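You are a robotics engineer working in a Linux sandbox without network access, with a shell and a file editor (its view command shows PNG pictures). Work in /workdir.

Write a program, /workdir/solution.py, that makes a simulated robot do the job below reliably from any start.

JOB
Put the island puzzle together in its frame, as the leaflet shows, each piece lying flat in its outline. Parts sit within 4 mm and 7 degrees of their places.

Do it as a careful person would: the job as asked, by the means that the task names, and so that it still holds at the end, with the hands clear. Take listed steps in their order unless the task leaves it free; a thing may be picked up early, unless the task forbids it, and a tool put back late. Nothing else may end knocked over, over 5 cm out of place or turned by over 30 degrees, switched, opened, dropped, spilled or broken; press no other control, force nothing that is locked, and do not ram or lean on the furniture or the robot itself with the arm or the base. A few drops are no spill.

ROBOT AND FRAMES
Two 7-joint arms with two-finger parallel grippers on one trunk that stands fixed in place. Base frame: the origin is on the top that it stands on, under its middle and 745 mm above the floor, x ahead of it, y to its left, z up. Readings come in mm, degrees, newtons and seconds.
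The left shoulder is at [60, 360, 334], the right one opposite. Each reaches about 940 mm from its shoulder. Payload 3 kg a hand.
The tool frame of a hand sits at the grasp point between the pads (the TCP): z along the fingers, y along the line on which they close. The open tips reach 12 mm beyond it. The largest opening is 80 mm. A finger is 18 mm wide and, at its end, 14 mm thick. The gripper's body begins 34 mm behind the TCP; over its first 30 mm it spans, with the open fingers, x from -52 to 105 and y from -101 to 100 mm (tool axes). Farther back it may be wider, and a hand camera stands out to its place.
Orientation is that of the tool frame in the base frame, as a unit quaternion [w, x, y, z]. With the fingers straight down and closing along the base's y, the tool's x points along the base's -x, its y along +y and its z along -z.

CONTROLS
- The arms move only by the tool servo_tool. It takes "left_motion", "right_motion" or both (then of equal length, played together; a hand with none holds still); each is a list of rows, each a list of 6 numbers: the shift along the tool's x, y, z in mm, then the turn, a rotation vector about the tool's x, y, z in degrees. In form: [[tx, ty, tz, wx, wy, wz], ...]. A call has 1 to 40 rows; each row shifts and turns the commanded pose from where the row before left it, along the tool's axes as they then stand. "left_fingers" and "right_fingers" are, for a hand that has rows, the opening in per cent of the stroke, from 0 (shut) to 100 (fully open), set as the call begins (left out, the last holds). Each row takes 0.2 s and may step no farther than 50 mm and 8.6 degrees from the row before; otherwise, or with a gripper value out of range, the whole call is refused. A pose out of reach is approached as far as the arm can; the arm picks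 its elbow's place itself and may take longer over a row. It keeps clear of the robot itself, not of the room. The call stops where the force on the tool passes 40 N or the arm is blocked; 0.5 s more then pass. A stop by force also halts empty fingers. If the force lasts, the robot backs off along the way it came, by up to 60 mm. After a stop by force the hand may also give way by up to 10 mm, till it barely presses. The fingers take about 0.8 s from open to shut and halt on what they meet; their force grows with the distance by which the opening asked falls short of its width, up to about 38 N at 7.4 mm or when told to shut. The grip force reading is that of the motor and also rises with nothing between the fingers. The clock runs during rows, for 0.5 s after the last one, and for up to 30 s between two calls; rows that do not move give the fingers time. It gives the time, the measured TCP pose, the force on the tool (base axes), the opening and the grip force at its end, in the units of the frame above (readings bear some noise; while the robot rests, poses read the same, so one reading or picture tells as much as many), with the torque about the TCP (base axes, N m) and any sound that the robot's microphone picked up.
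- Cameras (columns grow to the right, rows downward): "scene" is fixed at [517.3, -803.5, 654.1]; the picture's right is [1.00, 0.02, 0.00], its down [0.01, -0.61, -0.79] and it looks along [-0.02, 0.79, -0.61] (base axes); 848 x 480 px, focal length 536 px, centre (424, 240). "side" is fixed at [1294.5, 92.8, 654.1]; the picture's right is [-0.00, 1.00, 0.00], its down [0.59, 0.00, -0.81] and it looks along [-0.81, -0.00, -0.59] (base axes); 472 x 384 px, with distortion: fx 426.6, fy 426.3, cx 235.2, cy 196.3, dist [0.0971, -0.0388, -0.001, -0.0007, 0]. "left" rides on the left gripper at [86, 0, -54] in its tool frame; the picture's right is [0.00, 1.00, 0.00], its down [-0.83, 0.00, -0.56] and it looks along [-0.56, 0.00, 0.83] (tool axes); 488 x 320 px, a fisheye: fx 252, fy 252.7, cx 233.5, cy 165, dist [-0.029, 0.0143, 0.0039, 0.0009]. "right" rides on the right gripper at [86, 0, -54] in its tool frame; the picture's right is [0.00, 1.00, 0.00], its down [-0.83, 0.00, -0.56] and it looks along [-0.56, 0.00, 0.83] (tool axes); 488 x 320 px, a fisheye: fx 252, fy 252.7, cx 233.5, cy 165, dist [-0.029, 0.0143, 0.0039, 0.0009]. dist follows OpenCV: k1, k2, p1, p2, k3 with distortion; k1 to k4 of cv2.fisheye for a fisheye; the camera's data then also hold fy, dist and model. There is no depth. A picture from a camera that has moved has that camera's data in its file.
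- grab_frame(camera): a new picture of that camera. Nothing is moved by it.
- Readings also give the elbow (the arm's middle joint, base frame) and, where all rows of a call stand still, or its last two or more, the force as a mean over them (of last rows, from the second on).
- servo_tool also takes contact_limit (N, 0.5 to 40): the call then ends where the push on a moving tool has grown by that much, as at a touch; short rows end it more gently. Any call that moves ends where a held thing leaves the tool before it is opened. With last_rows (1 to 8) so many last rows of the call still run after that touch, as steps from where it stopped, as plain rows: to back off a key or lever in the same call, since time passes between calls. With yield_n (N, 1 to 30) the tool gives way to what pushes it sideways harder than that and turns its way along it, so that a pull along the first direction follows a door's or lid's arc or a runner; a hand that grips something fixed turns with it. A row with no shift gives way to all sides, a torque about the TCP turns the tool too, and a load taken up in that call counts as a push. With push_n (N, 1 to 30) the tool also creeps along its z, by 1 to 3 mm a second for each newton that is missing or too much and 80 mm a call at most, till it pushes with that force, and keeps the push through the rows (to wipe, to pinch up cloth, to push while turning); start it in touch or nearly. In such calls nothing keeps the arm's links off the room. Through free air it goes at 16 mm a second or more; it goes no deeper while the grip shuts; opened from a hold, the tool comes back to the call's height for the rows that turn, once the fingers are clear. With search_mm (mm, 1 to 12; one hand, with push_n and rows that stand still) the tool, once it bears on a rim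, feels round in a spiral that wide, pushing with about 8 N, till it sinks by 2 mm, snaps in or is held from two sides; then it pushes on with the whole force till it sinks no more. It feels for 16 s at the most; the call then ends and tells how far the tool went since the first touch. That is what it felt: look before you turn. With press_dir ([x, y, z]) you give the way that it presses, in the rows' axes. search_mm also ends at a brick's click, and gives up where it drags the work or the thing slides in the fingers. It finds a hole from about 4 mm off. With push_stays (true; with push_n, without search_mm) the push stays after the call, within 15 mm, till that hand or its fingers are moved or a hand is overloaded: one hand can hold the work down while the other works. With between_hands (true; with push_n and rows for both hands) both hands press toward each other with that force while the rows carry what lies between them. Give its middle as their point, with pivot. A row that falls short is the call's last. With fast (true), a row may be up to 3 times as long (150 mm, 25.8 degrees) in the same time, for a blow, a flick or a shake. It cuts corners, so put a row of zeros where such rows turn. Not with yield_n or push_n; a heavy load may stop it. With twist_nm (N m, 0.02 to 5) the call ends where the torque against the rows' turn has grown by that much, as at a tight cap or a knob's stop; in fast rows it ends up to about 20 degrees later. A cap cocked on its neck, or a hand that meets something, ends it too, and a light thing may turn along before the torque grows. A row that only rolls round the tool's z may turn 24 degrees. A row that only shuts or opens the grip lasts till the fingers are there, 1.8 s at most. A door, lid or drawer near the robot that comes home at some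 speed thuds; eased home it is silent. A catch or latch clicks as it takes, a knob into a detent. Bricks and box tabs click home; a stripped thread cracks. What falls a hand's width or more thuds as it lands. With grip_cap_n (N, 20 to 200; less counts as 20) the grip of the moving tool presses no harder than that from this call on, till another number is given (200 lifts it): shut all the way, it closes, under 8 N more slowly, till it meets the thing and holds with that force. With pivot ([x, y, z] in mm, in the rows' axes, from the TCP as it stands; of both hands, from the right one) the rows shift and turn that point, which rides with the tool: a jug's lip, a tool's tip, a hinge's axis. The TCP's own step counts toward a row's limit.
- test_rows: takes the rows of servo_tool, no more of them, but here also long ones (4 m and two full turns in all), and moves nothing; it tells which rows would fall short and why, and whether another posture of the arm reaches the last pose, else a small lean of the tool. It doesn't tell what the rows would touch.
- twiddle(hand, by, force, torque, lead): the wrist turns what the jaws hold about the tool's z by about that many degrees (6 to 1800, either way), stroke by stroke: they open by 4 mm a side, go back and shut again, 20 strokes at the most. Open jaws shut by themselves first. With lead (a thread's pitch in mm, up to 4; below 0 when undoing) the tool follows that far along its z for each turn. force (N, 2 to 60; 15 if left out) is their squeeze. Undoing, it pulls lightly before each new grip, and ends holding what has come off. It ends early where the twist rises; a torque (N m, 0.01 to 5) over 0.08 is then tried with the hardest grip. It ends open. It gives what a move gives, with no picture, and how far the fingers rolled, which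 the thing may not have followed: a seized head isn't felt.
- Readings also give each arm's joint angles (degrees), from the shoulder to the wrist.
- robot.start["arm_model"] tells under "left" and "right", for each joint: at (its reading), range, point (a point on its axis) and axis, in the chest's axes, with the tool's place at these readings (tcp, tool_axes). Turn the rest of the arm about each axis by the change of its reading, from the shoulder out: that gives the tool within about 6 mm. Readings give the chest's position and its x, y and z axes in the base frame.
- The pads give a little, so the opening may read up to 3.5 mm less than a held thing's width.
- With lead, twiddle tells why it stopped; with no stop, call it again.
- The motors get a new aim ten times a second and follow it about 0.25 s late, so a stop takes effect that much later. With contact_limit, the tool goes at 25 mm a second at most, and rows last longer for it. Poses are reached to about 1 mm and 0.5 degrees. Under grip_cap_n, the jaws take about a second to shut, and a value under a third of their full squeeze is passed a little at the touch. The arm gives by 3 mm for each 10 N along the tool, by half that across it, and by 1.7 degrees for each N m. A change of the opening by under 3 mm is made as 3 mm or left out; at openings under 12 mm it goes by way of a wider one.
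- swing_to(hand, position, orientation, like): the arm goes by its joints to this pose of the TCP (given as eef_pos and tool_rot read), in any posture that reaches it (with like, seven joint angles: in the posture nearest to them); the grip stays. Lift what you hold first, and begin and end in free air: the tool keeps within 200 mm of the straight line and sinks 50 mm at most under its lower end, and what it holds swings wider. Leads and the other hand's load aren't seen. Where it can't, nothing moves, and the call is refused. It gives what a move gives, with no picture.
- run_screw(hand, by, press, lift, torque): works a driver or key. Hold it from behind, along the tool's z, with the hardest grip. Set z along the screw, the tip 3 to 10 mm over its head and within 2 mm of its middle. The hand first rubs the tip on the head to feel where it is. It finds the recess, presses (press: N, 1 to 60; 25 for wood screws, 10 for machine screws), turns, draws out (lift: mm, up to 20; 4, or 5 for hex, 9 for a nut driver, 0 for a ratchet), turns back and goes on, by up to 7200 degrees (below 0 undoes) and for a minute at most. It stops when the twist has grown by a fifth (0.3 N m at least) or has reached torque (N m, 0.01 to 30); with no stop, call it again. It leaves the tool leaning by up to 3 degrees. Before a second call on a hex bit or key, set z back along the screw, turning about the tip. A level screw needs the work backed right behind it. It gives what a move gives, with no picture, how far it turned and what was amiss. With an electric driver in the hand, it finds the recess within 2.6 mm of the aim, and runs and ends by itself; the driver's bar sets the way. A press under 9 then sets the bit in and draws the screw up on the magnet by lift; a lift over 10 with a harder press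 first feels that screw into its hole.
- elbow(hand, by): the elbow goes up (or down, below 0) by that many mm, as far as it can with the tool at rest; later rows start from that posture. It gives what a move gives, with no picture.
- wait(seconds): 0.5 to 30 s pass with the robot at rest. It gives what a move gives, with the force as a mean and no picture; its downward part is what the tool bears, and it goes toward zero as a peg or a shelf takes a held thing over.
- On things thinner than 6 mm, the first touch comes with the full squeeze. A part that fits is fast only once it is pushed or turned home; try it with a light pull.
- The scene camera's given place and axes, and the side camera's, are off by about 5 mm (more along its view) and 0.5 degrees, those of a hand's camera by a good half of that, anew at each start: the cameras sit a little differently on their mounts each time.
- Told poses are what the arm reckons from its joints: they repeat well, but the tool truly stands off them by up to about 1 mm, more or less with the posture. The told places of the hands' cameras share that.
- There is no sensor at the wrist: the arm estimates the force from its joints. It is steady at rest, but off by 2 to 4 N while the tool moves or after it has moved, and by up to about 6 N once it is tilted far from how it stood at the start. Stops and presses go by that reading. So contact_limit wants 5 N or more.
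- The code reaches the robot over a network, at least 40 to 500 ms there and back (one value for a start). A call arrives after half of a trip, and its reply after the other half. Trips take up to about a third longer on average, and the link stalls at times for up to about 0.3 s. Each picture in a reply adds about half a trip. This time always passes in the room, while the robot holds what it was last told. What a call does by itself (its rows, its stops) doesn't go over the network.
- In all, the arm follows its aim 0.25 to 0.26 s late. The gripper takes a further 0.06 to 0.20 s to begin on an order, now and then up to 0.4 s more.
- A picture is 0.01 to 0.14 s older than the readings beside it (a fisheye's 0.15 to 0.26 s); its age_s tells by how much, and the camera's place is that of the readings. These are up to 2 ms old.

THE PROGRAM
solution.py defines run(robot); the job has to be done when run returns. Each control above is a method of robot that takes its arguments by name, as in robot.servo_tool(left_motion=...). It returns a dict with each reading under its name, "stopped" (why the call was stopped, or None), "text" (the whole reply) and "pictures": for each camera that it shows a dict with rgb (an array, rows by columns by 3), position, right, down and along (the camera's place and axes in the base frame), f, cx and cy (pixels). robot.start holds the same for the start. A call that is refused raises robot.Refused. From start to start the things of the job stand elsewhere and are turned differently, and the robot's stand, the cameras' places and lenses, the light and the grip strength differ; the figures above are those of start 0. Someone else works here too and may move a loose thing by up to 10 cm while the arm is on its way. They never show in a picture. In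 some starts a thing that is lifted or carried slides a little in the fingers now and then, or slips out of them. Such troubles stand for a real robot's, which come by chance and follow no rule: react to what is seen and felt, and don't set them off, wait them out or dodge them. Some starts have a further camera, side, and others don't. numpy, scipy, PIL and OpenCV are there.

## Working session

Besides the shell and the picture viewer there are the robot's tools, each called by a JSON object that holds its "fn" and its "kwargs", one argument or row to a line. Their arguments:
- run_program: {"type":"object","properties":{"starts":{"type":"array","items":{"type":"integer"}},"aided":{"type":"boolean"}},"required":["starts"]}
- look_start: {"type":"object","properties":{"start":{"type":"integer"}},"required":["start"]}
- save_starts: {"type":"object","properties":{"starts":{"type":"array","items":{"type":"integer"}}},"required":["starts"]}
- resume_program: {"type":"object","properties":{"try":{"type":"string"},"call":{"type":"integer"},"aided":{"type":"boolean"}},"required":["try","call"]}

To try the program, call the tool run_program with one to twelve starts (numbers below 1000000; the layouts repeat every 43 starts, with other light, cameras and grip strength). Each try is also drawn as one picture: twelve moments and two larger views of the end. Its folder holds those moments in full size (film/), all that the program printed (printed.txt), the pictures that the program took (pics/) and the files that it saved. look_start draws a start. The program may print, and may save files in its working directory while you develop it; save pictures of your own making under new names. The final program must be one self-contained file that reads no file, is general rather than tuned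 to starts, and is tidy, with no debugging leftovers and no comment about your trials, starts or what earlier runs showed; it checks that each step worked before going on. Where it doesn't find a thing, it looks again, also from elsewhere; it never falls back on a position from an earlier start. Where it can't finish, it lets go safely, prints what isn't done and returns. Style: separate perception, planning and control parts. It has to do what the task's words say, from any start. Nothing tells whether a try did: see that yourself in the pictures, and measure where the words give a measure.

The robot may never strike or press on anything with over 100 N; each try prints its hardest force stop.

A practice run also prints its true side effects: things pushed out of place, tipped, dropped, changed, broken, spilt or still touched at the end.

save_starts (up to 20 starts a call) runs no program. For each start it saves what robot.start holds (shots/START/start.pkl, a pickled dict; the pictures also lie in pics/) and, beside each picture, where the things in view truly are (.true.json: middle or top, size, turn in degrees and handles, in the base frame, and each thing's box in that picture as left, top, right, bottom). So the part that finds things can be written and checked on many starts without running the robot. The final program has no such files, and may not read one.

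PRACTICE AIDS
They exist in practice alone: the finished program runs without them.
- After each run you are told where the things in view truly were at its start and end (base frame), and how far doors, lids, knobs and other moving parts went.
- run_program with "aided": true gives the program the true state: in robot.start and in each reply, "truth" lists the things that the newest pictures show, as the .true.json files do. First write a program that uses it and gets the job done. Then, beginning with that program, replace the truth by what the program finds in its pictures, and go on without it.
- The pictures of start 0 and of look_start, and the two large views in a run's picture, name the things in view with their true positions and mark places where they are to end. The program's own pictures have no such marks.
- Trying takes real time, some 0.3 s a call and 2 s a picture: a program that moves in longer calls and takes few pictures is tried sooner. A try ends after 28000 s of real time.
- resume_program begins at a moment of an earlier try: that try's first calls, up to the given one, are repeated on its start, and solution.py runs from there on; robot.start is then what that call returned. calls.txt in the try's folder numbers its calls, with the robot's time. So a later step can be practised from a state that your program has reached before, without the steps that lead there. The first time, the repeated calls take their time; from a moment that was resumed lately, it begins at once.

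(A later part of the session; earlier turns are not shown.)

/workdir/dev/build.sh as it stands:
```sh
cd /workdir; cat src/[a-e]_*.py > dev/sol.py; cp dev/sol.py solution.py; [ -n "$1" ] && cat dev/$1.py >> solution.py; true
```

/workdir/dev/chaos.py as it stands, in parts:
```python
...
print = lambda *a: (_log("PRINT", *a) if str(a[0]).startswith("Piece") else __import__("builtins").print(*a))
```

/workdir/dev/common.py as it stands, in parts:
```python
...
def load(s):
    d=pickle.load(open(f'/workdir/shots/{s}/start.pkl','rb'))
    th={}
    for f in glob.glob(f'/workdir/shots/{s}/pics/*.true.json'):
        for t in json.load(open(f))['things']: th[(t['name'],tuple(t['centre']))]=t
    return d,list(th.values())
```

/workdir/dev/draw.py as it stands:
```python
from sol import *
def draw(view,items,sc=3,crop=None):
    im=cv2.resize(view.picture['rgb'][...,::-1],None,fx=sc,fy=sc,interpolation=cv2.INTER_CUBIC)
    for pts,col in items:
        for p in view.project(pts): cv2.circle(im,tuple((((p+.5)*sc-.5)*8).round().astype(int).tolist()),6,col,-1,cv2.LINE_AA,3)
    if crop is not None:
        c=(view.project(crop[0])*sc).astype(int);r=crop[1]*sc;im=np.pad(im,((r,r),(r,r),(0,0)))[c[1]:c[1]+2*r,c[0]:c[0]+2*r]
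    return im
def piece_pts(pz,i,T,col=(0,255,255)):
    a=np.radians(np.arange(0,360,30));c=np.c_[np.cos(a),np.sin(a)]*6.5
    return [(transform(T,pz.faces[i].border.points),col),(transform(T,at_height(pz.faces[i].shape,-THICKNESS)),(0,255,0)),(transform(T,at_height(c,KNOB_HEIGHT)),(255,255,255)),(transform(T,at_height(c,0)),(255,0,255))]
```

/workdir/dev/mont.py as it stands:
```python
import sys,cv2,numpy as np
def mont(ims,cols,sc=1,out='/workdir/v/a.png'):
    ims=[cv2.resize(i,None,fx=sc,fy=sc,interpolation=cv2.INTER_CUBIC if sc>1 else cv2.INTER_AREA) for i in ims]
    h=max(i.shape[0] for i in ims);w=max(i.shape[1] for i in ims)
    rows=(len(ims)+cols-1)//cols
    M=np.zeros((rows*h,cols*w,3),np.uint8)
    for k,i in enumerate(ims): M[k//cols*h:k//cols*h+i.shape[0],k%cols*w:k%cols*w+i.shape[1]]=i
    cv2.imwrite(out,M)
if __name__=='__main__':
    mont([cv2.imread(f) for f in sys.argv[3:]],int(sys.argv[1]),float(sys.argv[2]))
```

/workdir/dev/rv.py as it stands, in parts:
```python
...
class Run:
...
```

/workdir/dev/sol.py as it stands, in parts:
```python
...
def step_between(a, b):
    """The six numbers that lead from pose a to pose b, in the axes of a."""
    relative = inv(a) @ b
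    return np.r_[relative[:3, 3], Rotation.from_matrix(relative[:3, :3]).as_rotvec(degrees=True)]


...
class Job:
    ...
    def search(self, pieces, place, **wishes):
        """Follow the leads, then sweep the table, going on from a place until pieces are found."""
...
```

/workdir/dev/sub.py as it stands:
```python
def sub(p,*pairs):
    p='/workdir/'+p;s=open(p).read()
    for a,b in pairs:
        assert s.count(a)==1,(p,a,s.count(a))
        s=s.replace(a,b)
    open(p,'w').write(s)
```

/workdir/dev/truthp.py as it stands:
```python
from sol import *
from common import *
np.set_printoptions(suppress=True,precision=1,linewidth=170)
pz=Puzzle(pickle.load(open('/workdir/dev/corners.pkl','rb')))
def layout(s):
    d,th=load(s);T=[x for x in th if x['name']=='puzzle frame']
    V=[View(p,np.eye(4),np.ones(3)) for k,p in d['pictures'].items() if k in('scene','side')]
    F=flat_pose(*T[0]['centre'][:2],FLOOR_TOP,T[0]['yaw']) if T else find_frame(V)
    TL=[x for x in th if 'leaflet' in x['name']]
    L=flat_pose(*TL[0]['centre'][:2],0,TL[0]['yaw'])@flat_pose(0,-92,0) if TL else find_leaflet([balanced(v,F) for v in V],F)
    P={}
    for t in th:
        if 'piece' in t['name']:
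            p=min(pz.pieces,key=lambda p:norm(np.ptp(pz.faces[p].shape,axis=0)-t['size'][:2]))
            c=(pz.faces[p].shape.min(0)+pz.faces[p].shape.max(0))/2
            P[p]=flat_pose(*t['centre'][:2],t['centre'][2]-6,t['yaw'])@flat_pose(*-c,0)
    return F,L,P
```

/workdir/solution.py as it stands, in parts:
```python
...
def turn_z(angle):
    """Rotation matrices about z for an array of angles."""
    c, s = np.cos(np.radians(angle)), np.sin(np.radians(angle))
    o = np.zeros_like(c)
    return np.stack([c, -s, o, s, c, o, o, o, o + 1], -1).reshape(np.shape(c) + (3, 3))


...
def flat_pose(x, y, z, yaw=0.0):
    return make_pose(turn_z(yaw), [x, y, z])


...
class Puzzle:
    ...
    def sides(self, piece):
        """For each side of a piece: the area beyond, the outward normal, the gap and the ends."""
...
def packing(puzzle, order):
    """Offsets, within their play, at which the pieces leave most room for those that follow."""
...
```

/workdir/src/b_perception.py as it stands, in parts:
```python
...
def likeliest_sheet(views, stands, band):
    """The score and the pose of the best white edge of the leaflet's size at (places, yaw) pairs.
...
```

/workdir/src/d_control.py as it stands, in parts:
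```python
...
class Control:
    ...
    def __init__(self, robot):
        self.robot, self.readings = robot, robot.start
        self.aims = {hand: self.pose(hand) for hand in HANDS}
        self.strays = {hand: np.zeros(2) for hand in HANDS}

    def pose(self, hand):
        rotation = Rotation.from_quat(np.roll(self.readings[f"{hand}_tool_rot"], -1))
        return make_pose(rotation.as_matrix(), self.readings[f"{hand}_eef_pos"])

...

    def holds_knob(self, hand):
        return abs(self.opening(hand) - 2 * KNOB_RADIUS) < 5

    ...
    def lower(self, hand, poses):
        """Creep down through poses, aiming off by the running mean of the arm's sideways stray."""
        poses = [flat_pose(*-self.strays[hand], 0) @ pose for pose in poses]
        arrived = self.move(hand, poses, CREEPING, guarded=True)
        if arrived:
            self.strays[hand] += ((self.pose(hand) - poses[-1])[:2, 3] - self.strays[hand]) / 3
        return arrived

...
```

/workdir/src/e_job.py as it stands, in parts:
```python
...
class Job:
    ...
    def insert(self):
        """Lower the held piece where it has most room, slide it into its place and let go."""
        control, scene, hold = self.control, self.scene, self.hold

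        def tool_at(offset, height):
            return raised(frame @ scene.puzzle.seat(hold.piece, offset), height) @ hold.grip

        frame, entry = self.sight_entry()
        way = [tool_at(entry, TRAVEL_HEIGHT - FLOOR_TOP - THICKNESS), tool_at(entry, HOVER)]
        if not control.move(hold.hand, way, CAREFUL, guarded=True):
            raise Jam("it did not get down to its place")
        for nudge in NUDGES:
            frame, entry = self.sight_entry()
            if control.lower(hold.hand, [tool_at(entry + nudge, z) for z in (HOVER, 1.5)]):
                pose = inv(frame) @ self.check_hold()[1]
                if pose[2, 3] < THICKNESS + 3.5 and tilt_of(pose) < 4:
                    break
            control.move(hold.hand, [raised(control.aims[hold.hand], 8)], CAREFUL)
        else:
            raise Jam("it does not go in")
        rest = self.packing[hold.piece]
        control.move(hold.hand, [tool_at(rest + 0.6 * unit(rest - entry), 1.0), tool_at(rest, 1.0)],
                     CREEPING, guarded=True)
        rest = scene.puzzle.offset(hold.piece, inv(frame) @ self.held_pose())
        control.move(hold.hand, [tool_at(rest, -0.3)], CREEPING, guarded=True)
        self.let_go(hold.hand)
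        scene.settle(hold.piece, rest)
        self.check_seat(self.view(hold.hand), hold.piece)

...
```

```bash
cd /workdir/runs; for s in 80 123 166 209; do grep -B3 -A9 "approached 9 " 018_start$s/log.txt | head -13 | grep -v "rec \|known" | cut -c1-190; grep "STAGE" 018_start$s/log.txt; echo; done; grep -h "SHORT\|MISHAP\|SOUND" 018_*/log.txt | cut -c1-250; sed -n '/def placed_edges/,$p' ../src/b_perception.py
```

```text
[  605.4 v85] goto left cost 18.6 of 37 lean 48 ('STAGE', array([724.71, 123.5 ,  24.83]))
[  605.4 v86] approached 9 [921.66 226.81  14.35  12.71  10.3 ]
[  609.5 v86]   move left [920.14 230.28  59.43] err [-0.24 -0.08  0.77] 0.19 F [-3.9, -1.1, -1.9] [-0.27, -0.32, 0.06] 39.6   
[  611.9 v86]   move left [920.66 228.04  31.52] err [-0.66  0.36  0.08] 0.19 F [-3.0, -1.9, -2.6] [0.05, -0.38, 0.07] 39.6 g  
[  613.8 v86]   fingers left 0 12.3 27.9 [-2.8, -1.4, -2.3]
[  615.6 v86]   move left [920.66 228.04  85.51] err [-0.56 -0.04 -0.11] 0.19 F [-4.3, -0.7, -4.5] [0.0, -0.62, -0.14] 12.3   
[  615.6 v87]   held  [ 0.71 -0.42  0.29  0.48 -1.28 -1.91] intool [ 12.06   0.42 -12.8 ] 0.83 0.37
[  619.9 v87]   move left [721.99 123.57  87.63] err [-0.69 -0.07  0.57] 0.21 F [-3.2, 0.8, -1.4] [-0.09, -0.23, -0.2] 12.5   
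[  619.9 v88]   held SLID [ 0.16  0.17  1.28 -0.26  1.2  -4.65] intool [ 10.89   0.27 -12.26] 0.74 0.36
[  623.2 v88]   move left [722.34 122.56  46.03] err [-0.14  0.04 -0.13] 0.34 F [-3.0, 0.2, -1.8] [-0.09, -0.09, -0.07] 12.5 g  
[  625.4 v88]   move left [722.34 122.56  40.53] err [-0.34 -0.16  0.27] 0.34 F [-2.9, 0.0, -2.1] [-0.1, -0.12, -0.27] 12.5 g  
[  340.5 v46] goto left cost 11.8 of 862 lean 49 ('STAGE', array([ 383.84, -117.62,   23.96]))
[  605.4 v85] goto left cost 18.6 of 37 lean 48 ('STAGE', array([724.71, 123.5 ,  24.83]))

[  623.0 v82] goto left cost 18.8 of 37 lean 49 ('STAGE', array([724.5 , 122.88,  24.51]))
[  623.0 v83] approached 9 [921.8  227.11  14.5   12.44  10.91]
[  627.4 v83]   move left [920.73 230.07  59.63] err [ 0.07 -0.67  0.47] 0.26 F [-2.2, 1.7, 0.3] [0.27, -0.17, 0.03] 40.0   
[  630.1 v83]   move left [921.16 228.19  31.69] err [ 0.74 -0.39 -0.09] 0.26 F [-3.0, -2.0, -0.8] [0.58, -0.3, 0.44] 40.0 g  
[  632.0 v83]   fingers left 0 12.4 31.3 [-3.4, -1.6, 0.2]
[  633.9 v83]   move left [921.16 228.19  86.06] err [-0.16 -0.29 -0.16] 0.26 F [-2.9, 1.1, -1.3] [0.28, -0.29, -0.03] 12.4   
[  633.9 v84]   held  [ 0.85 -0.15  0.3   0.73 -0.31 -1.23] intool [ 12.46   0.15 -11.84] 0.79 0.36
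[  638.4 v84]   move left [722.13 123.34  86.78] err [ 0.37 -0.14 -0.08] 0.12 F [0.1, 0.5, -1.4] [0.4, -0.3, 0.01] 12.4   
[  638.4 v85]   held  [ 0. -0.  0.  0. -0. -0.] intool [ 12.46   0.15 -11.84] 0.82 0.36
[  642.0 v85]   move left [722.13 123.34  46.54] err [-0.13 -0.54  0.26] 0.22 F [-1.3, -0.2, -1.5] [0.53, -0.36, 0.2] 12.4 g  
[  644.3 v85]   move left [722.13 123.34  41.04] err [-0.23 -0.04  0.56] 0.22 F [-1.2, 0.3, -1.4] [0.45, -0.4, 0.31] 12.4 g  
[  333.2 v41] goto left cost 11.6 of 849 lean 49 ('STAGE', array([ 384.23, -116.99,   23.58]))
[  623.0 v82] goto left cost 18.8 of 37 lean 49 ('STAGE', array([724.5 , 122.88,  24.51]))

[  728.3 v80] goto left cost 18.5 of 37 lean 48 ('STAGE', array([784.17, 161.88,  24.65]))
[  728.3 v81] approached 9 [921.83 227.69  14.86  12.48  10.83]
[  733.8 v81]   move left [920.37 231.49  59.91] err [ 0.23 -0.29  0.59] 0.31 F [-2.2, -0.6, -2.8] [-0.11, -0.39, -0.16] 40.0   
[  736.7 v81]   move left [920.92 229.06  32.02] err [-0.22 -0.26  0.38] 0.31 F [-0.3, -1.7, -1.8] [-0.04, -0.22, 0.06] 40.0 g  
[  738.9 v81]   fingers left 0 12.4 32.6 [-0.1, -1.3, -0.8]
[  741.1 v81]   move left [920.92 229.06  85.95] err [ 0.28 -0.16  0.05] 0.19 F [-1.4, 1.1, -3.0] [-0.19, -0.24, -0.16] 12.4   
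[  741.1 v82]   held  [ 0.46 -0.51 -0.06  0.07 -0.05  0.17] intool [ 12.95   0.51 -12.51] 0.78 0.36
[  745.6 v82]   move left [785.02 164.55  87.68] err [0.38 0.55 0.12] 0.24 F [0.0, 3.2, -3.0] [-0.65, 0.07, -0.4] 12.4   
[  745.6 v83]   held  [ 0. -0.  0.  0. -0.  0.] intool [ 12.95   0.51 -12.51] 0.77 0.36
[  749.9 v83]   move left [785.02 164.55  47.44] err [-0.02 -0.75  0.56] 0.16 F [0.6, 0.6, -1.9] [-0.26, 0.2, -0.19] 12.4 g  
[  752.6 v83]   move left [785.02 164.55  41.94] err [ 0.28 -0.85  0.66] 0.16 F [-0.2, 1.9, -1.9] [-0.44, 0.13, 0.02] 12.4 g  
[  391.7 v41] goto left cost 11.6 of 884 lean 49 ('STAGE', array([ 323.75, -148.31,   23.66]))
[  728.3 v80] goto left cost 18.5 of 37 lean 48 ('STAGE', array([784.17, 161.88,  24.65]))

[  711.8 v83] goto left cost 17.1 of 40 lean 48 ('STAGE', array([783.91, 160.99,  24.63]))
[  711.8 v84] approached 9 [921.68 227.43  14.91  12.94  10.55]
[  716.7 v84]   move left [920.02 231.36  59.94] err [-0.32 -0.26  0.16] 0.13 F [2.1, -1.3, -0.8] [0.06, 0.38, 0.12] 39.7   
[  719.4 v84]   move left [920.62 228.82  32.06] err [-0.52 -0.42  0.04] 0.02 F [0.6, -1.0, 0.5] [0.02, 0.25, 0.2] 39.7 g  
[  721.4 v84]   fingers left 0 12.2 44.9 [0.5, -0.9, 0.7]
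[  723.5 v84]   move left [920.62 228.82  85.71] err [-0.72 -0.12 -0.31] 0.13 F [1.1, -1.2, -1.0] [0.2, 0.08, 0.02] 12.2   
[  723.5 v85]   held  [ 0.58 -0.58  0.14  0.45  0.31 -0.08] intool [ 11.91   0.58 -12.55] 0.86 0.38
[  727.5 v85]   move left [784.17 164.12  86.98] err [-0.27 -0.02 -0.08] 0.26 F [0.8, -2.0, -1.1] [0.46, 0.11, 0.15] 12.2   
[  727.5 v86]   held  [ 0. -0.  0.  0. -0.  0.] intool [ 11.91   0.58 -12.55] 0.85 0.38
[  731.3 v86]   move left [784.17 164.12  46.65] err [-0.77  0.18 -0.25] 0.26 F [1.0, -1.6, -0.7] [0.44, 0.18, 0.27] 12.2 g  
[  733.8 v86]   move left [784.17 164.12  41.15] err [-0.67 -0.62 -0.05] 0.26 F [0.5, -0.7, -0.4] [0.35, -0.03, 0.07] 12.2 g  
[  356.5 v41] goto left cost 11.6 of 894 lean 43 ('STAGE', array([ 283.88, -199.32,   23.  ]))
[  711.8 v83] goto left cost 17.1 of 40 lean 48 ('STAGE', array([783.91, 160.99,  24.63]))

[  403.0 v45]   move left [ 286.4  -199.08   76.64] err [-0.3  -0.02  0.26] 0.22 F [1.0, -2.2, -1.3] [0.27, 0.24, -0.2] 0.0  SHORT stopped in row 5 (left hand): the held thing left the tool; the commanded pose is now the measured one
[  403.0 v45] MISHAP in move_on it has left the fingers
[  852.2 v101]   move left [513.71  18.64  77.3 ] err [146.39 189.06   0.9 ] 20.69 F [0.6, 0.2, 0.6] [0.23, 0.2, 0.02] 0.0  SHORT stopped in row 5 (left hand): the held thing left the tool; the commanded pose is now the measured one
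[  852.2 v101] MISHAP in move_on it did not arrive with the hand
[  384.5 v50]   move left [763.01 154.2   34.65] err [-0.11  0.6   0.45] 0.2 F [-1.5, 1.0, 2.2] [-0.02, -0.34, 0.17] 12.7 g SHORT stopped in row 6 (left hand): the force on the tool changed by as much as was asked; the commanded pose now lies on the 
[  667.7 v77]   move left [521.16 121.16  39.19] err [ 0.04 -0.06 -0.39] 0.25 F [3.3, 2.6, -1.0] [-0.29, 0.36, -0.03] 12.9 g SHORT stopped in row 10 (left hand): the force on the tool changed by as much as was asked; the commanded pose now lies on th
[  729.5 v103]   move left [514.24  21.44  77.28] err [ 93.96 121.46   1.12] 13.45 F [0.9, 1.1, 1.3] [-0.01, 0.05, 0.07] 0.0  SHORT stopped in row 9 (left hand): the held thing left the tool; the commanded pose is now the measured one
[  729.5 v103] MISHAP in move_on it did not arrive with the hand
    def placed_edges(self, view, frame, piece):
        """The edges of a placed piece but for its seams with others, which are too thin."""
        puzzle, face = self.puzzle, self.puzzle.faces[piece]
        beyond = transform(puzzle.seat(piece), face.border.points + 4 * face.border.normals)
        free = np.all([outside_by(puzzle.footprint(other), beyond) > 1 for other in self.placed], 0)
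        return face.edges(view.eye_in(frame @ puzzle.seat(piece)), free)

    def fit_frame(self, view, guess, doubt, reaches, cover=None):
        """Fit the frame by its rim, its uncovered lines and the pieces placed in it."""
        puzzle, parts = self.puzzle, [rim_edges(view, guess)]
        for border in puzzle.borders if puzzle else ():
            if min(border) >= 0 and not set(border) & set(self.placed):
                parts.append(puzzle.line(border))
        parts += [self.placed_edges(view, guess, piece).at(puzzle.seat(piece, offset))
                  for piece, offset in self.placed.items()]
        edges = Edges.join(parts)
        for piece, offset in self.placed.items():
            hidden = view.hidden_by(puzzle.faces[piece].shape, guess @ puzzle.seat(piece, offset),
                                    transform(guess, edges.points))
            edges = edges.only(~(edges.is_line & hidden))
        return fit_edges(view, edges, guess, doubt, reaches, cover)

    def seen_offset(self, view, frame, piece, doubt, cover=None):
        """The offset of a placed piece that a view shows clearly, else None."""
        fit = fit_edges(view, self.placed_edges(view, frame, piece),
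                        frame @ self.puzzle.seat(piece, self.placed[piece]),
                        (doubt, doubt, 0.01, 0.01, 0.01, doubt), (5, 3, 2, 2), cover)
        if fit.seen > 0.6 and fit.support > 0.45:
            return self.puzzle.offset(piece, inv(frame) @ fit.pose)
        return None

    def track_frame(self, view, cover=None):
        """Measure the frame and the pieces in it anew. Gives its pose in this view, or None."""
        fit = max((self.fit_frame(view, self.frame, (4, 4, 1, 0.3, 0.3, 2), reaches, cover)
                   for reaches in ((6, 4, 3, 2, 2), (24, 16, 8, 4, 3, 2, 2))),
                  key=lambda fit: fit.support)
        if fit.support < 0.45:
            return None
        self.frame = levelled(fit.pose, FLOOR_TOP)
        for piece in self.placed:
            if view.shows_well((self.frame @ self.puzzle.seat(piece))[:3, 3]):
                offset = self.seen_offset(view, fit.pose, piece, 0.5, cover)
                self.placed[piece] = self.placed[piece] if offset is None else offset
        return fit.pose

    def seat_error(self, piece, sightings):
        """How far a placed piece is off (x, y, height, yaw), from (view, frame pose) pairs.

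        None unless two of them show it clearly from different sides.
        """
        rows, offsets = [], []
        for view, frame in sightings:
            offset = self.seen_offset(view, frame, piece, 3.0)
            if offset is not None:
                eye = view.eye_in(frame @ self.puzzle.seat(piece))
                rows += [[1, 0, -eye[0] / eye[2], 0], [0, 1, -eye[1] / eye[2], 0], [0, 0, 0, 1]]
                offsets += list(offset)
        if len(rows) < 6:
            return None
        error, _, _, strengths = np.linalg.lstsq(np.array(rows), offsets, rcond=None)
        return error if strengths.min() > 0.25 else None
```

```bash
cd /workdir/dev && export OMP_NUM_THREADS=1 OPENBLAS_NUM_THREADS=1 && cat > t38.py <<'E'
from rv import *
import re,sys
np.set_printoptions(precision=1)
for f in sorted(glob.glob('/workdir/runs/01[238]_*/views.pkl')):
    n,s=map(int,re.search(r'(\d+)_start(\d+)',f).groups());V=pickle.load(open(f,'rb'))['views'];k=[i for i,d in enumerate(V) if d['loose']][0];F=V[k]['frame']
    print(s,step_between(F,V[-1]['frame'])[[0,1,5]],end=' | ')
print()
for s in (209,166):
    V=Run(18,s).V;k=[i for i,d in enumerate(V) if d['loose']][0];F=V[k]['frame'];last=None
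    for i in range(k,len(V)-1):
        d=step_between(F,V[i+1]['frame'])[[0,1,5]]
        if last is None or abs(d-last).max()>0.001: print(f"v{i}{V[i]['cam'][0]}",V[i].get('held',['-'])[0],d,end=' | ' if 'held' in V[i] else '\n')
        last=d
E
python3 t38.py; grep -A14 "entry [012] " ../runs/018_start209/log.txt | grep "move\|entry\|seat" | head -40 | cut -c1-150
```

```text
141 [ 0.3 -1.   0.1] | 188 [-1.  -0.4  0.1] | 234 [-0.7 -1.6 -0.2] | 265 [-0.5 -0.9  0.1] | 310 [-0.4  0.7 -0.1] | 355 [-0.7 -0.   0. ] | 4 [-0.  -0.3 -0.1] | 400 [ 0.4 -0.2  0.1] | 44 [-0.3 -0.2 -0. ] | 61 [-0.1  0.5  0.1] | 75 [-0.1 -0.3 -0.1] | 92 [-1.3 -0.5 -0.1] | 487 [ 0.5 -0.8 -0.2] | 531 [ 0.   0.6 -0. ] | 576 [ 0.  -0.2 -0. ] | 622 [-0.7 -0.2  0.1] | 666 [-0.5 -0.2 -0.2] | 710 [ 0.1  0.3 -0.1] | 754 [ 0.1 -0.3  0. ] | 798 [-0.2 -0.1 -0. ] | 842 [ 0.  -0.4  0. ] | 886 [-0.4 -0.2 -0.1] | 931 [-0.4  1.   0.1] | 975 [-0.5  0.4 -0.1] | 123 [ 0.3 -0.3  0. ] | 166 [-1.  -1.  -0.1] | 209 [-1.9 -1.4 -0.2] | 47 [-0.1  0.1  0. ] | 55 [-0.7  0.2 -0.1] | 70 [-0.3  0.1 -0.1] | 78 [-0.7  0.7 -0.2] | 80 [ 0.2 -0.2 -0.1] | 
v12l - [-0.  0. -0.]
v20l 0 [ 0.3 -0.  -0. ] | v21l 0 [ 0.4 -0.2  0. ] | v23l - [-0.2 -0.1  0.1]
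v26l 2 [-0.1  0.7  0.2] | v27l 2 [-0.4  0.6  0.1] | v29l - [-0.5  0.3  0. ]
v32l 1 [-0.6  0.5  0.1] | v33l 1 [-0.5  0.5  0. ] | v35l - [-1.6 -0.8 -0.2]
v38l 4 [-1.8 -1.7 -0.1] | v39l 4 [-1.8 -1.4 -0.1] | v41l - [-2.1 -1.6 -0.2]
v46l - [-2.  -1.4 -0.2]
v50l 8 [-2.2 -1.7 -0.1] | v51l 8 [-2.2 -1.8 -0.1] | v53l - [-2.2 -1.5 -0.1]
v56l 11 [-2.4 -1.5 -0. ] | v57l 11 [-2.3 -1.4 -0. ] | v59l - [-2.2 -1.7 -0.1]
v62l 12 [-1.4 -1.9 -0.1] | v63l 12 [-1.4 -1.8 -0.1] | v65l - [-1.5 -1.8 -0.2]
v68l 10 [-1.5 -1.7 -0.2] | v69l 10 [-1.4 -1.6 -0.2] | v71l - [-1.5 -2.1 -0.2]
v74l 5 [-1.8 -1.6 -0.1] | v75l 5 [-1.5 -1.1 -0.2] | v77l - [-1.7 -1.  -0.2]
v80l 7 [-1.5 -1.3 -0.2] | v81l 7 [-1.4 -1.4 -0.2] | v83l - [-1.8 -1.4 -0.2]
v90l 9 [-1.7 -1.5 -0.1] | v91l 9 [-1.2 -1.4 -0.1] | v93l - [-1.6 -1.2 -0.2]
v96l 3 [-1.5 -1.6 -0.2] | v97l 3 [-1.6 -1.5 -0.2] | v99l - [-1.7 -1.5 -0.2]
v102l - [-1.9 -0.8 -0.2]
v106l 6 [-1.7 -1.1 -0.1] | v107l 6 [-1.7 -1.2 -0.1] | v109l - [-1.7 -1.5 -0.2]
v110l - [-1.9 -1.4 -0.2]
v12l - [-0.  0. -0.]
v20l 0 [ 0.  -0.1  0. ] | v21l 0 [-0.2 -0.3  0. ] | v23l - [-0.4 -0.3  0.1]
v26l 2 [-0.1 -0.4  0. ] | v27l 2 [-0.3 -0.2  0. ] | v29l - [-0.7 -0.   0.1]
v32l 1 [-0.3  0.1 -0. ] | v33l 1 [-0.3  0.   0. ] | v35l - [-1.5 -1.  -0.2]
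v38l 4 [-1.9 -0.6 -0.1] | v39l 4 [-1.9 -0.8 -0.1] | v41l - [-1.7 -0.7 -0.2]
v47l 8 [-2.  -0.7 -0.1] | v48l 8 [-1.7 -0.8 -0.2] | v50l - [-1.8 -0.7 -0.1]
v53l 11 [-1.6 -0.4 -0.1] | v54l 11 [-1.6 -0.6 -0.1] | v56l - [-1.2 -0.6 -0.2]
v59l 12 [-1.3 -0.8 -0.1] | v60l 12 [-1.2 -1.1 -0.1] | v62l - [-1.2 -1.  -0.1]
v65l 10 [-1.2 -1.  -0.1] | v66l 10 [-1.3 -0.9 -0.1] | v68l - [-1.4 -0.7 -0.2]
v71l 5 [-0.8 -1.  -0.2] | v72l 5 [-1.  -0.6 -0.1] | v74l - [-1.1 -0.9 -0.1]
v77l 7 [-1.2 -1.  -0.1] | v78l 7 [-1.  -0.9 -0.1] | v80l - [-1.3 -0.9 -0. ]
v88l 9 [-1.5 -1.  -0.1] | v89l 9 [-1.3 -0.7 -0.1] | v91l - [-1.2 -0.8 -0.1]
v94l 3 [-0.9 -1.1 -0.1] | v95l 3 [-1.  -0.9 -0. ] | v97l - [-1.  -0.8 -0.1]
v100l 6 [-0.8 -0.9 -0.1] | v101l 6 [-0.6 -0.9 -0.1] | v103l - [-1.  -0.8 -0.1]
v104l - [-1.  -1.  -0.1]
[  191.4 v20] entry 0 [ 2.5 -2.5  0. ] 3.0
[  195.0 v20]   move left [406.33   5.34  51.78] err [-0.53 -0.24  0.52] 0.08 F [-0.4, -1.3, 0.3] [0.17, -0.04, 0.05] 12.5 g  
[  195.0 v21] entry 0 [ 2.5 -2.5  0. ] 3.0
[  199.1 v21]   move left [406.52   5.23  41.22] err [ 0.08 -0.53  0.98] 0.12 F [-0.6, -1.3, 0.5] [0.09, -0.05, 0.23] 12.5 g  
[  202.5 v22]   move left [402.28   5.22  40.72] err [-0.18 -1.02  0.18] 0.12 F [1.3, -1.8, 0.5] [0.29, 0.14, 0.01] 12.5 g  
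[  204.3 v22]   move left [402.28   5.22  39.42] err [ 0.02 -0.82  0.28] 0.12 F [0.7, -2.0, 0.7] [0.2, 0.06, 0.05] 12.5 g  
[  208.6 v22]   move left [402.28   5.22 115.  ] err [-0.18 -0.32  0.  ] 0.12 F [0.4, -2.8, -1.5] [0.33, 0.06, -0.27] 27.5   
[  210.6 v23]   seat 0 [-0.26 -0.1   0.04] want [-0.5  0.5] 0.69 1.0
[  234.1 v26] entry 2 [ 2.5  -2.51  0.  ] 3.0
[  237.9 v26]   move left [450.53 -42.26  51.87] err [-0.43 -0.04  0.43] 0.2 F [-0.9, -2.5, 1.0] [0.41, -0.08, 0.14] 12.5 g  
[  237.9 v27] entry 2 [ 2.5  -2.63  0.  ] 3.0
[  242.0 v27]   move left [450.31 -42.27  41.49] err [ 0.29 -0.23 -0.09] 0.32 F [0.1, -1.9, -0.8] [0.32, 0.11, 0.13] 12.5 g  
[  245.1 v28]   move left [446.45 -42.81  40.99] err [0.65 0.31 0.01] 0.32 F [0.9, -1.7, -1.5] [0.4, 0.09, -0.1] 12.5 g  
[  246.9 v28]   move left [446.45 -42.81  39.69] err [0.25 0.21 0.31] 0.32 F [0.2, -1.8, -1.1] [0.36, 0.07, -0.02] 12.5 g  
[  251.2 v28]   move left [446.45 -42.81 115.  ] err [0.15 0.11 0.4 ] 0.25 F [0.4, -2.3, -1.1] [0.45, -0.05, -0.16] 27.3   
[  253.4 v29]   seat 2 [-0.35  0.13 -0.27] want [-0.5  -0.13] 0.72 1.0
[  279.6 v32] entry 1 [8.  1.1 0. ] 1.604879028370155
[  284.0 v32]   move left [496.63 -72.4   53.95] err [ 0.37 -1.1   0.55] 0.4 F [-0.4, -1.6, 0.1] [0.25, 0.04, 0.04] 12.2 g  
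[  284.0 v33] entry 1 [8.   1.08 0.  ] 1.5776393164115772
[  288.1 v33]   move left [496.57 -72.2   43.48] err [ 0.33 -1.4   1.02] 0.43 F [0.3, -1.8, 0.3] [0.29, 0.08, 0.1] 12.2 g  
[  292.0 v34]   move left [491.81 -79.54  42.97] err [ 0.59 -1.66  1.13] 0.37 F [1.3, -0.1, 0.1] [0.27, 0.21, -0.02] 12.2 g  
[  293.9 v34]   move left [491.81 -79.54  41.67] err [ 0.59 -1.76  1.53] 0.43 F [1.2, -1.3, 0.2] [0.36, 0.19, 0.12] 12.2 g  
[  298.2 v34]   move left [491.81 -79.54 115.  ] err [ 0.59 -1.26  1.3 ] 0.31 F [0.3, -1.7, -1.3] [0.21, 0.03, -0.14] 27.3   
[  300.6 v35]   seat 1 [-0.49 -0.2  -0.17] want [-0.5 -0.5] 0.73 1.0
```

View /workdir/runs/018_start209/film.png

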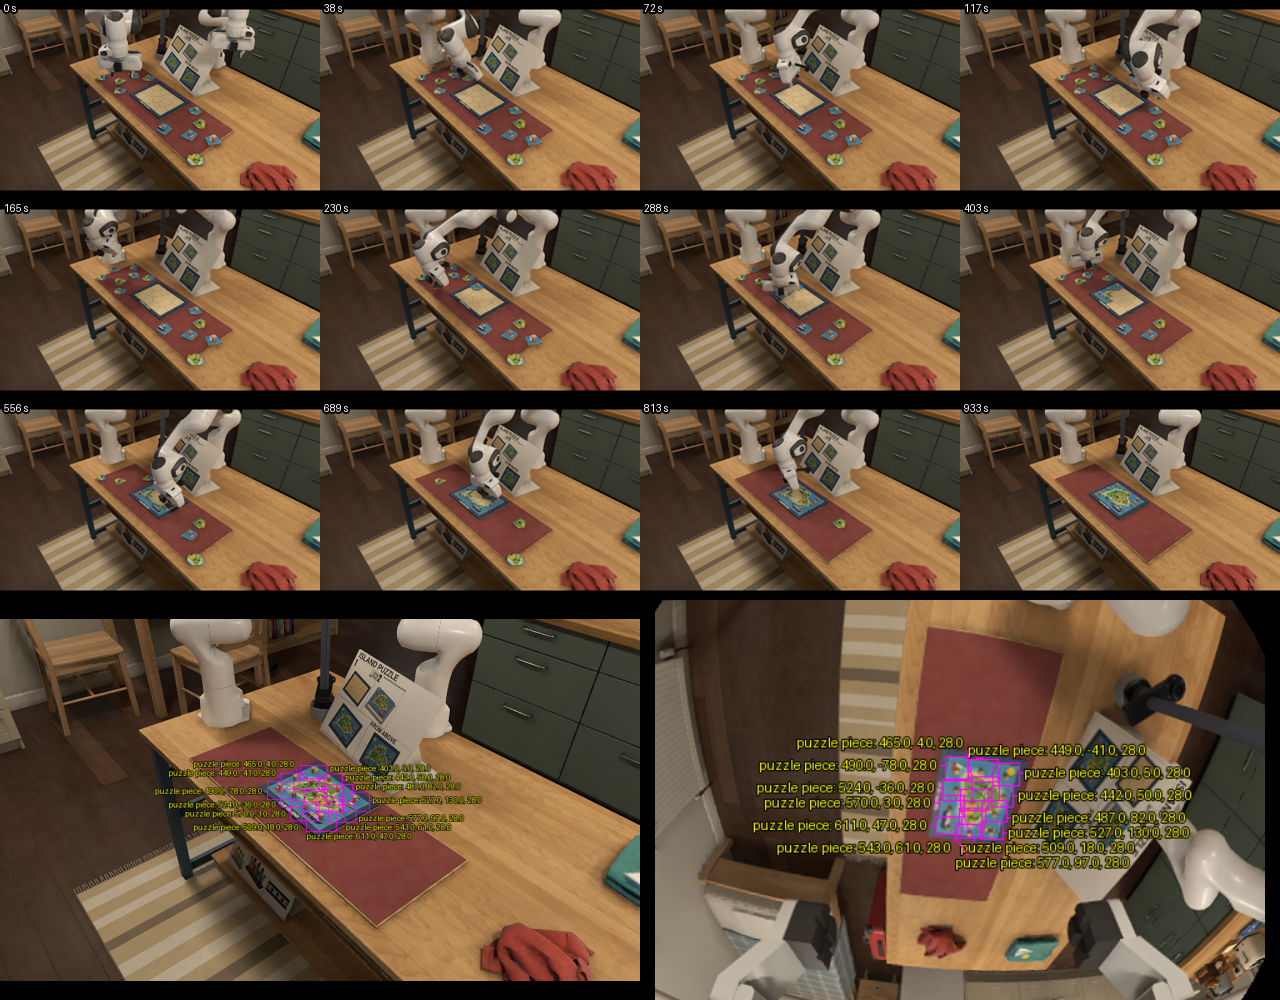

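```bash
cd /workdir/dev && cat > t39.py <<'E'
import re,glob,numpy as np
np.set_printoptions(precision=2,suppress=True)
X=[]
for f in glob.glob('/workdir/runs/01[2-8]_*/log.txt'):
    L=[l for l in open(f) if ' move ' in l or '] entry' in l]
    M=[re.search(r'move (\w+) \[(.*?)\] err \[(.*?)\]',l) for l in L];st={'left':np.zeros(2),'right':np.zeros(2)}
    for i in range(len(L)-6):
        if M[i] is None and M[i+1] and M[i+2] is None and all(M[i+3:i+6]) and not any('SHORT' in l for l in L[i:i+6]):
            P=[np.array(M[j][2].split(),float)[:2] for j in (i+1,i+3,i+4,i+5)];E=[np.array(M[j][3].split(),float)[:2] for j in (i+1,i+3,i+4,i+5)];h=M[i+1][1]
            st[h]=st[h]+(E[1]-st[h])/3;d=P[2]-P[1]
            X.append([E[0],E[1],st[h],d/(np.linalg.norm(d)+.5),E[2],E[3]])
X=np.array(X).transpose(0,2,1).reshape(-1,6);print(len(X)//2,'rms',np.sqrt((X**2).mean(0)))
for cols in ([1],[2],[1,2],[1,3],[0,1,2,3]):
    w=np.linalg.lstsq(X[:,cols],X[:,4],rcond=None)[0];r=X[:,4]-X[:,cols]@w;print(cols,w,r.std().round(2),np.percentile(abs(r),[95,99,100]))
print(np.percentile(abs(X[:,4]),[95,99,100]),(X[:,4]-X[:,2]).std(),np.percentile(abs(X[:,4]-X[:,2]),[95,99,100]))
E
python3 t39.py
```

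```text
529 rms [0.42 0.49 0.24 0.62 0.48 0.47]
[1] [0.67] 0.35 [0.68 0.9  1.21]
[2] [1.1] 0.4 [0.81 1.04 1.23]
[1, 2] [0.65 0.06] 0.35 [0.68 0.9  1.21]
[1, 3] [ 0.67 -0.05] 0.35 [0.67 0.9  1.17]
[0, 1, 2, 3] [ 0.13  0.58  0.05 -0.05] 0.35 [0.69 0.91 1.1 ]
[0.95 1.26 1.7 ] 0.4032808501768829 [0.81 1.05 1.23]
```

```bash
cd /workdir/dev && export OMP_NUM_THREADS=1 OPENBLAS_NUM_THREADS=1 && python3 - <<'E'
from sub import sub
sub('src/d_control.py',('''    def holds_knob(self, hand):
''','''    def stray(self, hand):
        """How far a hand stands beside its aim."""
        return (self.pose(hand) - self.aims[hand])[:2, 3]

    def holds_knob(self, hand):
'''),
('self.strays = {','self.mean_strays = {'),
('''aiming off by the running mean of the arm's sideways stray."""
        poses = [flat_pose(*-self.strays[hand], 0)''','''aiming off by the running mean of the hand's stray."""
        poses = [flat_pose(*-self.mean_strays[hand], 0)'''),
('self.strays[hand] += ((self.pose(hand) - poses[-1])[:2, 3] - self.strays[hand]) / 3','self.mean_strays[hand] += (self.stray(hand) - self.mean_strays[hand]) / 3'))
sub('src/e_job.py',('''        rest = self.packing[hold.piece]
''','''        frame = flat_pose(*-2 / 3 * control.stray(hold.hand), 0) @ frame    # most of a stray lasts
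        rest = self.packing[hold.piece]
'''))
E
cd .. && sh dev/build.sh && awk 'length>100' solution.py; python3 -m pyflakes solution.py 2>&1 | head; diff bak/solution_016.py solution.py; cd dev; python3 - <<'E'
from truthp import *
rows,gaps=[],[]
for p in pz.pieces:
    for o,n,g,_ in pz.sides(p):
        r=np.zeros((13,2));r[p]=n
        if o>=0:r[o]=-n
        rows.append(r.ravel());gaps.append(g+(.2 if o>=0 else .1))
for p in pz.pieces:
    m=0
    for a in range(0,360,20):
        c=np.zeros((13,2));c[p]=turn_z(float(a))[:2,0];m=max(m,-linprog(c.ravel(),rows,gaps,bounds=(None,None)).fun)
    print(p,round(m,1),end=' | ')
E
```

```text
python3.13: No module named pyflakes
40,41c40,41
< LEAFLET_DEPTH = 195.0
< LEAFLET_SLOPE = np.array([0.0, 136.0, 265.0])
---
> LEAFLET_DEPTH = 190.0
> LEAFLET_SLOPE = np.array([0.0, 148.0, 265.0])
452,453c452,456
< def find_leaflet(views, frame):
<     """Where a white sheet of the leaflet's size stands facing the frame, or None."""
---
> def likeliest_sheet(views, stands, band):
>     """The score and the pose of the best white edge of the leaflet's size at (places, yaw) pairs.
> 
>     The edge is probed a band's width inside and outside.
>     """
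460,462c463,465
<     images = [whiteness(view) for view in views]
< 
<     def best_of(places, yaw, band):
---
>     images, found = [whiteness(view) for view in views], []
>     for places, yaw in stands:
>         places = at_height(places, 0.0).reshape(-1, 3)
464c467
<         probes = probes[:, None] + at_height(places, 0.0)[:, None]
---
>         probes = probes[:, None] + places[:, None]
470c473,475
<         return score.max(), tuple(places[score.argmax()]), yaw
---
>         found.append((score.max(), flat_pose(*places[score.argmax()], yaw)))
>     return max(found, key=lambda pair: pair[0])
> 
472,477c477,490
<     behind = grid((0, 260), (240, 150), 14.0).reshape(-1, 2)
<     score, place, yaw = max(best_of(frame[:2, 3] + behind @ turn_z(yaw)[:2, :2].T, yaw, 14.0)
<                             for yaw in np.arange(0.0, 360.0, 5.0))
<     places = grid(place, (24, 24), 4.0).reshape(-1, 2)
<     _, place, yaw = max(best_of(places, yaw + turn, 8.0) for turn in np.arange(-6.0, 6.1, 1.5))
<     return flat_pose(*place, 0.0, yaw) if score > 0.45 else None
---
> def refine_leaflet(views, leaflet, pitches_and_bands=((5.0, 5.0), (1.5, 2.5))):
>     for pitch, band in pitches_and_bands:
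>         places = grid(leaflet[:2, 3], (8.5 * pitch, 8.5 * pitch), pitch)
>         yaws = yaw_of(leaflet) + pitch / 4 * np.arange(-5, 6)
>         _, leaflet = likeliest_sheet(views, product([places], yaws), band)
>     return leaflet
> 
> 
> def find_leaflet(views, frame):
>     """Where a white sheet of the leaflet's size stands facing the frame, or None."""
>     behind = grid((0, 260), (240, 150), 14.0)
>     stands = [(frame[:2, 3] + behind @ turn_z(yaw)[:2, :2].T, yaw) for yaw in range(0, 360, 5)]
>     score, leaflet = likeliest_sheet(views, stands, 14.0)
>     return refine_leaflet(views, leaflet, [(4.0, 8.0)]) if score > 0.45 else None
1130,1131c1143,1146
< def crowding(clearance):
<     return np.where(clearance > 0, np.maximum(1 - clearance / 50, 0) * 3, np.inf)
---
> def crowding(clearance, least=0.0):
>     """Grows as the room shrinks, and steeply where some of the margins is used up."""
>     cost = 3 * np.maximum(1 - clearance / 50, 0) + 4 * np.maximum(-clearance, 0)
>     return np.where(clearance > least, cost, np.inf)
1151c1166
< FETCHING_LEANS = PLACING_LEANS + (43, 51, -16, -22, -28, -36)
---
> FETCHING_LEANS = PLACING_LEANS + (43, 51, 59, -16, -22, -28, -36)
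1227a1243
>     TIGHTEST = -3.0    # the least clearance of straight moves, which are more exact than swings
1246c1262,1265
<         """The room round an arm while the other is parked. Room over low things counts fourfold."""
---
>         """The room round an arm, beyond the margins, while the other arm is parked.
> 
>         Room over low things counts fourfold, and what is used of the leaflet's margin a sixth.
>         """
1248c1267,1268
<         room = [self.leaflet_distance(middles) - radii]
---
>         gap = self.leaflet_distance(middles) - radii
>         room = [np.maximum(gap, gap / 6)]
1295c1315
<         costs[keeps_up] = (crowding(self.clearance(hand, taken).min(1))
---
>         costs[keeps_up] = (crowding(self.clearance(hand, taken).min(1), self.TIGHTEST)
1390c1410
<         self.strays = {hand: np.zeros(2) for hand in HANDS}
---
>         self.mean_strays = {hand: np.zeros(2) for hand in HANDS}
1401a1422,1425
>     def stray(self, hand):
>         """How far a hand stands beside its aim."""
>         return (self.pose(hand) - self.aims[hand])[:2, 3]
> 
1438,1439c1462,1463
<         """Creep down through poses, aiming off by the running mean of the arm's sideways stray."""
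<         poses = [flat_pose(*-self.strays[hand], 0) @ pose for pose in poses]
---
>         """Creep down through poses, aiming off by the running mean of the hand's stray."""
>         poses = [flat_pose(*-self.mean_strays[hand], 0) @ pose for pose in poses]
1442c1466
<             self.strays[hand] += ((self.pose(hand) - poses[-1])[:2, 3] - self.strays[hand]) / 3
---
>             self.mean_strays[hand] += (self.stray(hand) - self.mean_strays[hand]) / 3
1597c1621,1624
<         for view in views + [view for view, _ in sightings]:
---
>         calibrated = [self.look_at(scene.frame[:2, 3], 520, yaw=yaw_of(scene.leaflet) - 90)]
>         calibrated += [view for view, _ in sightings]
>         scene.leaflet = refine_leaflet(calibrated, scene.leaflet)
>         for view in views + calibrated:
1760a1788
>         frame = flat_pose(*-2 / 3 * control.stray(hold.hand), 0) @ frame    # most of a stray lasts
0 6.5 | 1 5.2 | 2 6.0 | 3 4.7 | 4 4.5 | 5 6.0 | 6 4.4 | 7 4.2 | 8 5.1 | 9 5.8 | 10 5.6 | 11 5.8 | 12 7.1 | 
```

```bash
cd /workdir/dev && python3 - <<'E'
from sub import sub
sub('src/b_perception.py',('''        _, leaflet = likeliest_sheet(views, product([places], yaws), band)
''','''        score, pose = likeliest_sheet(views, product([places], yaws), band)
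        leaflet = pose if score > 0.3 else leaflet
'''))
E
cd .. && sh dev/build.sh && awk 'length>100' solution.py; python3 -c "import solution"; md5sum solution.py; wc -l solution.py; grep -n "open(\|pickle\|truth\|print(" solution.py; python3 -c "print([l+43*k for l,k in zip((37,4,35,39,42,8,32,10,15,41,29,0),range(60,700,53))])"
```

```text
9b0c912ba1bc9d040824584b8ea0ed93  solution.py
1943 solution.py
591:    def footprint(self, piece):
832:            known &= outside_by(self.puzzle.footprint(piece), local) > 4
912:        free = np.all([outside_by(puzzle.footprint(other), beyond) > 1 for other in self.placed], 0)
1898:                print(f"Piece {piece}: {mishap}.")
1921:                print(f"Held up: {mishap}.")
1934:                print(f"Not parked: {mishap}.")
1943:    print(f"Not done: {undone}." if undone else "The puzzle is complete.")
[2617, 4863, 7173, 9456, 11738, 13983, 16286, 18543, 20827, 23132, 25399, 27649]
```

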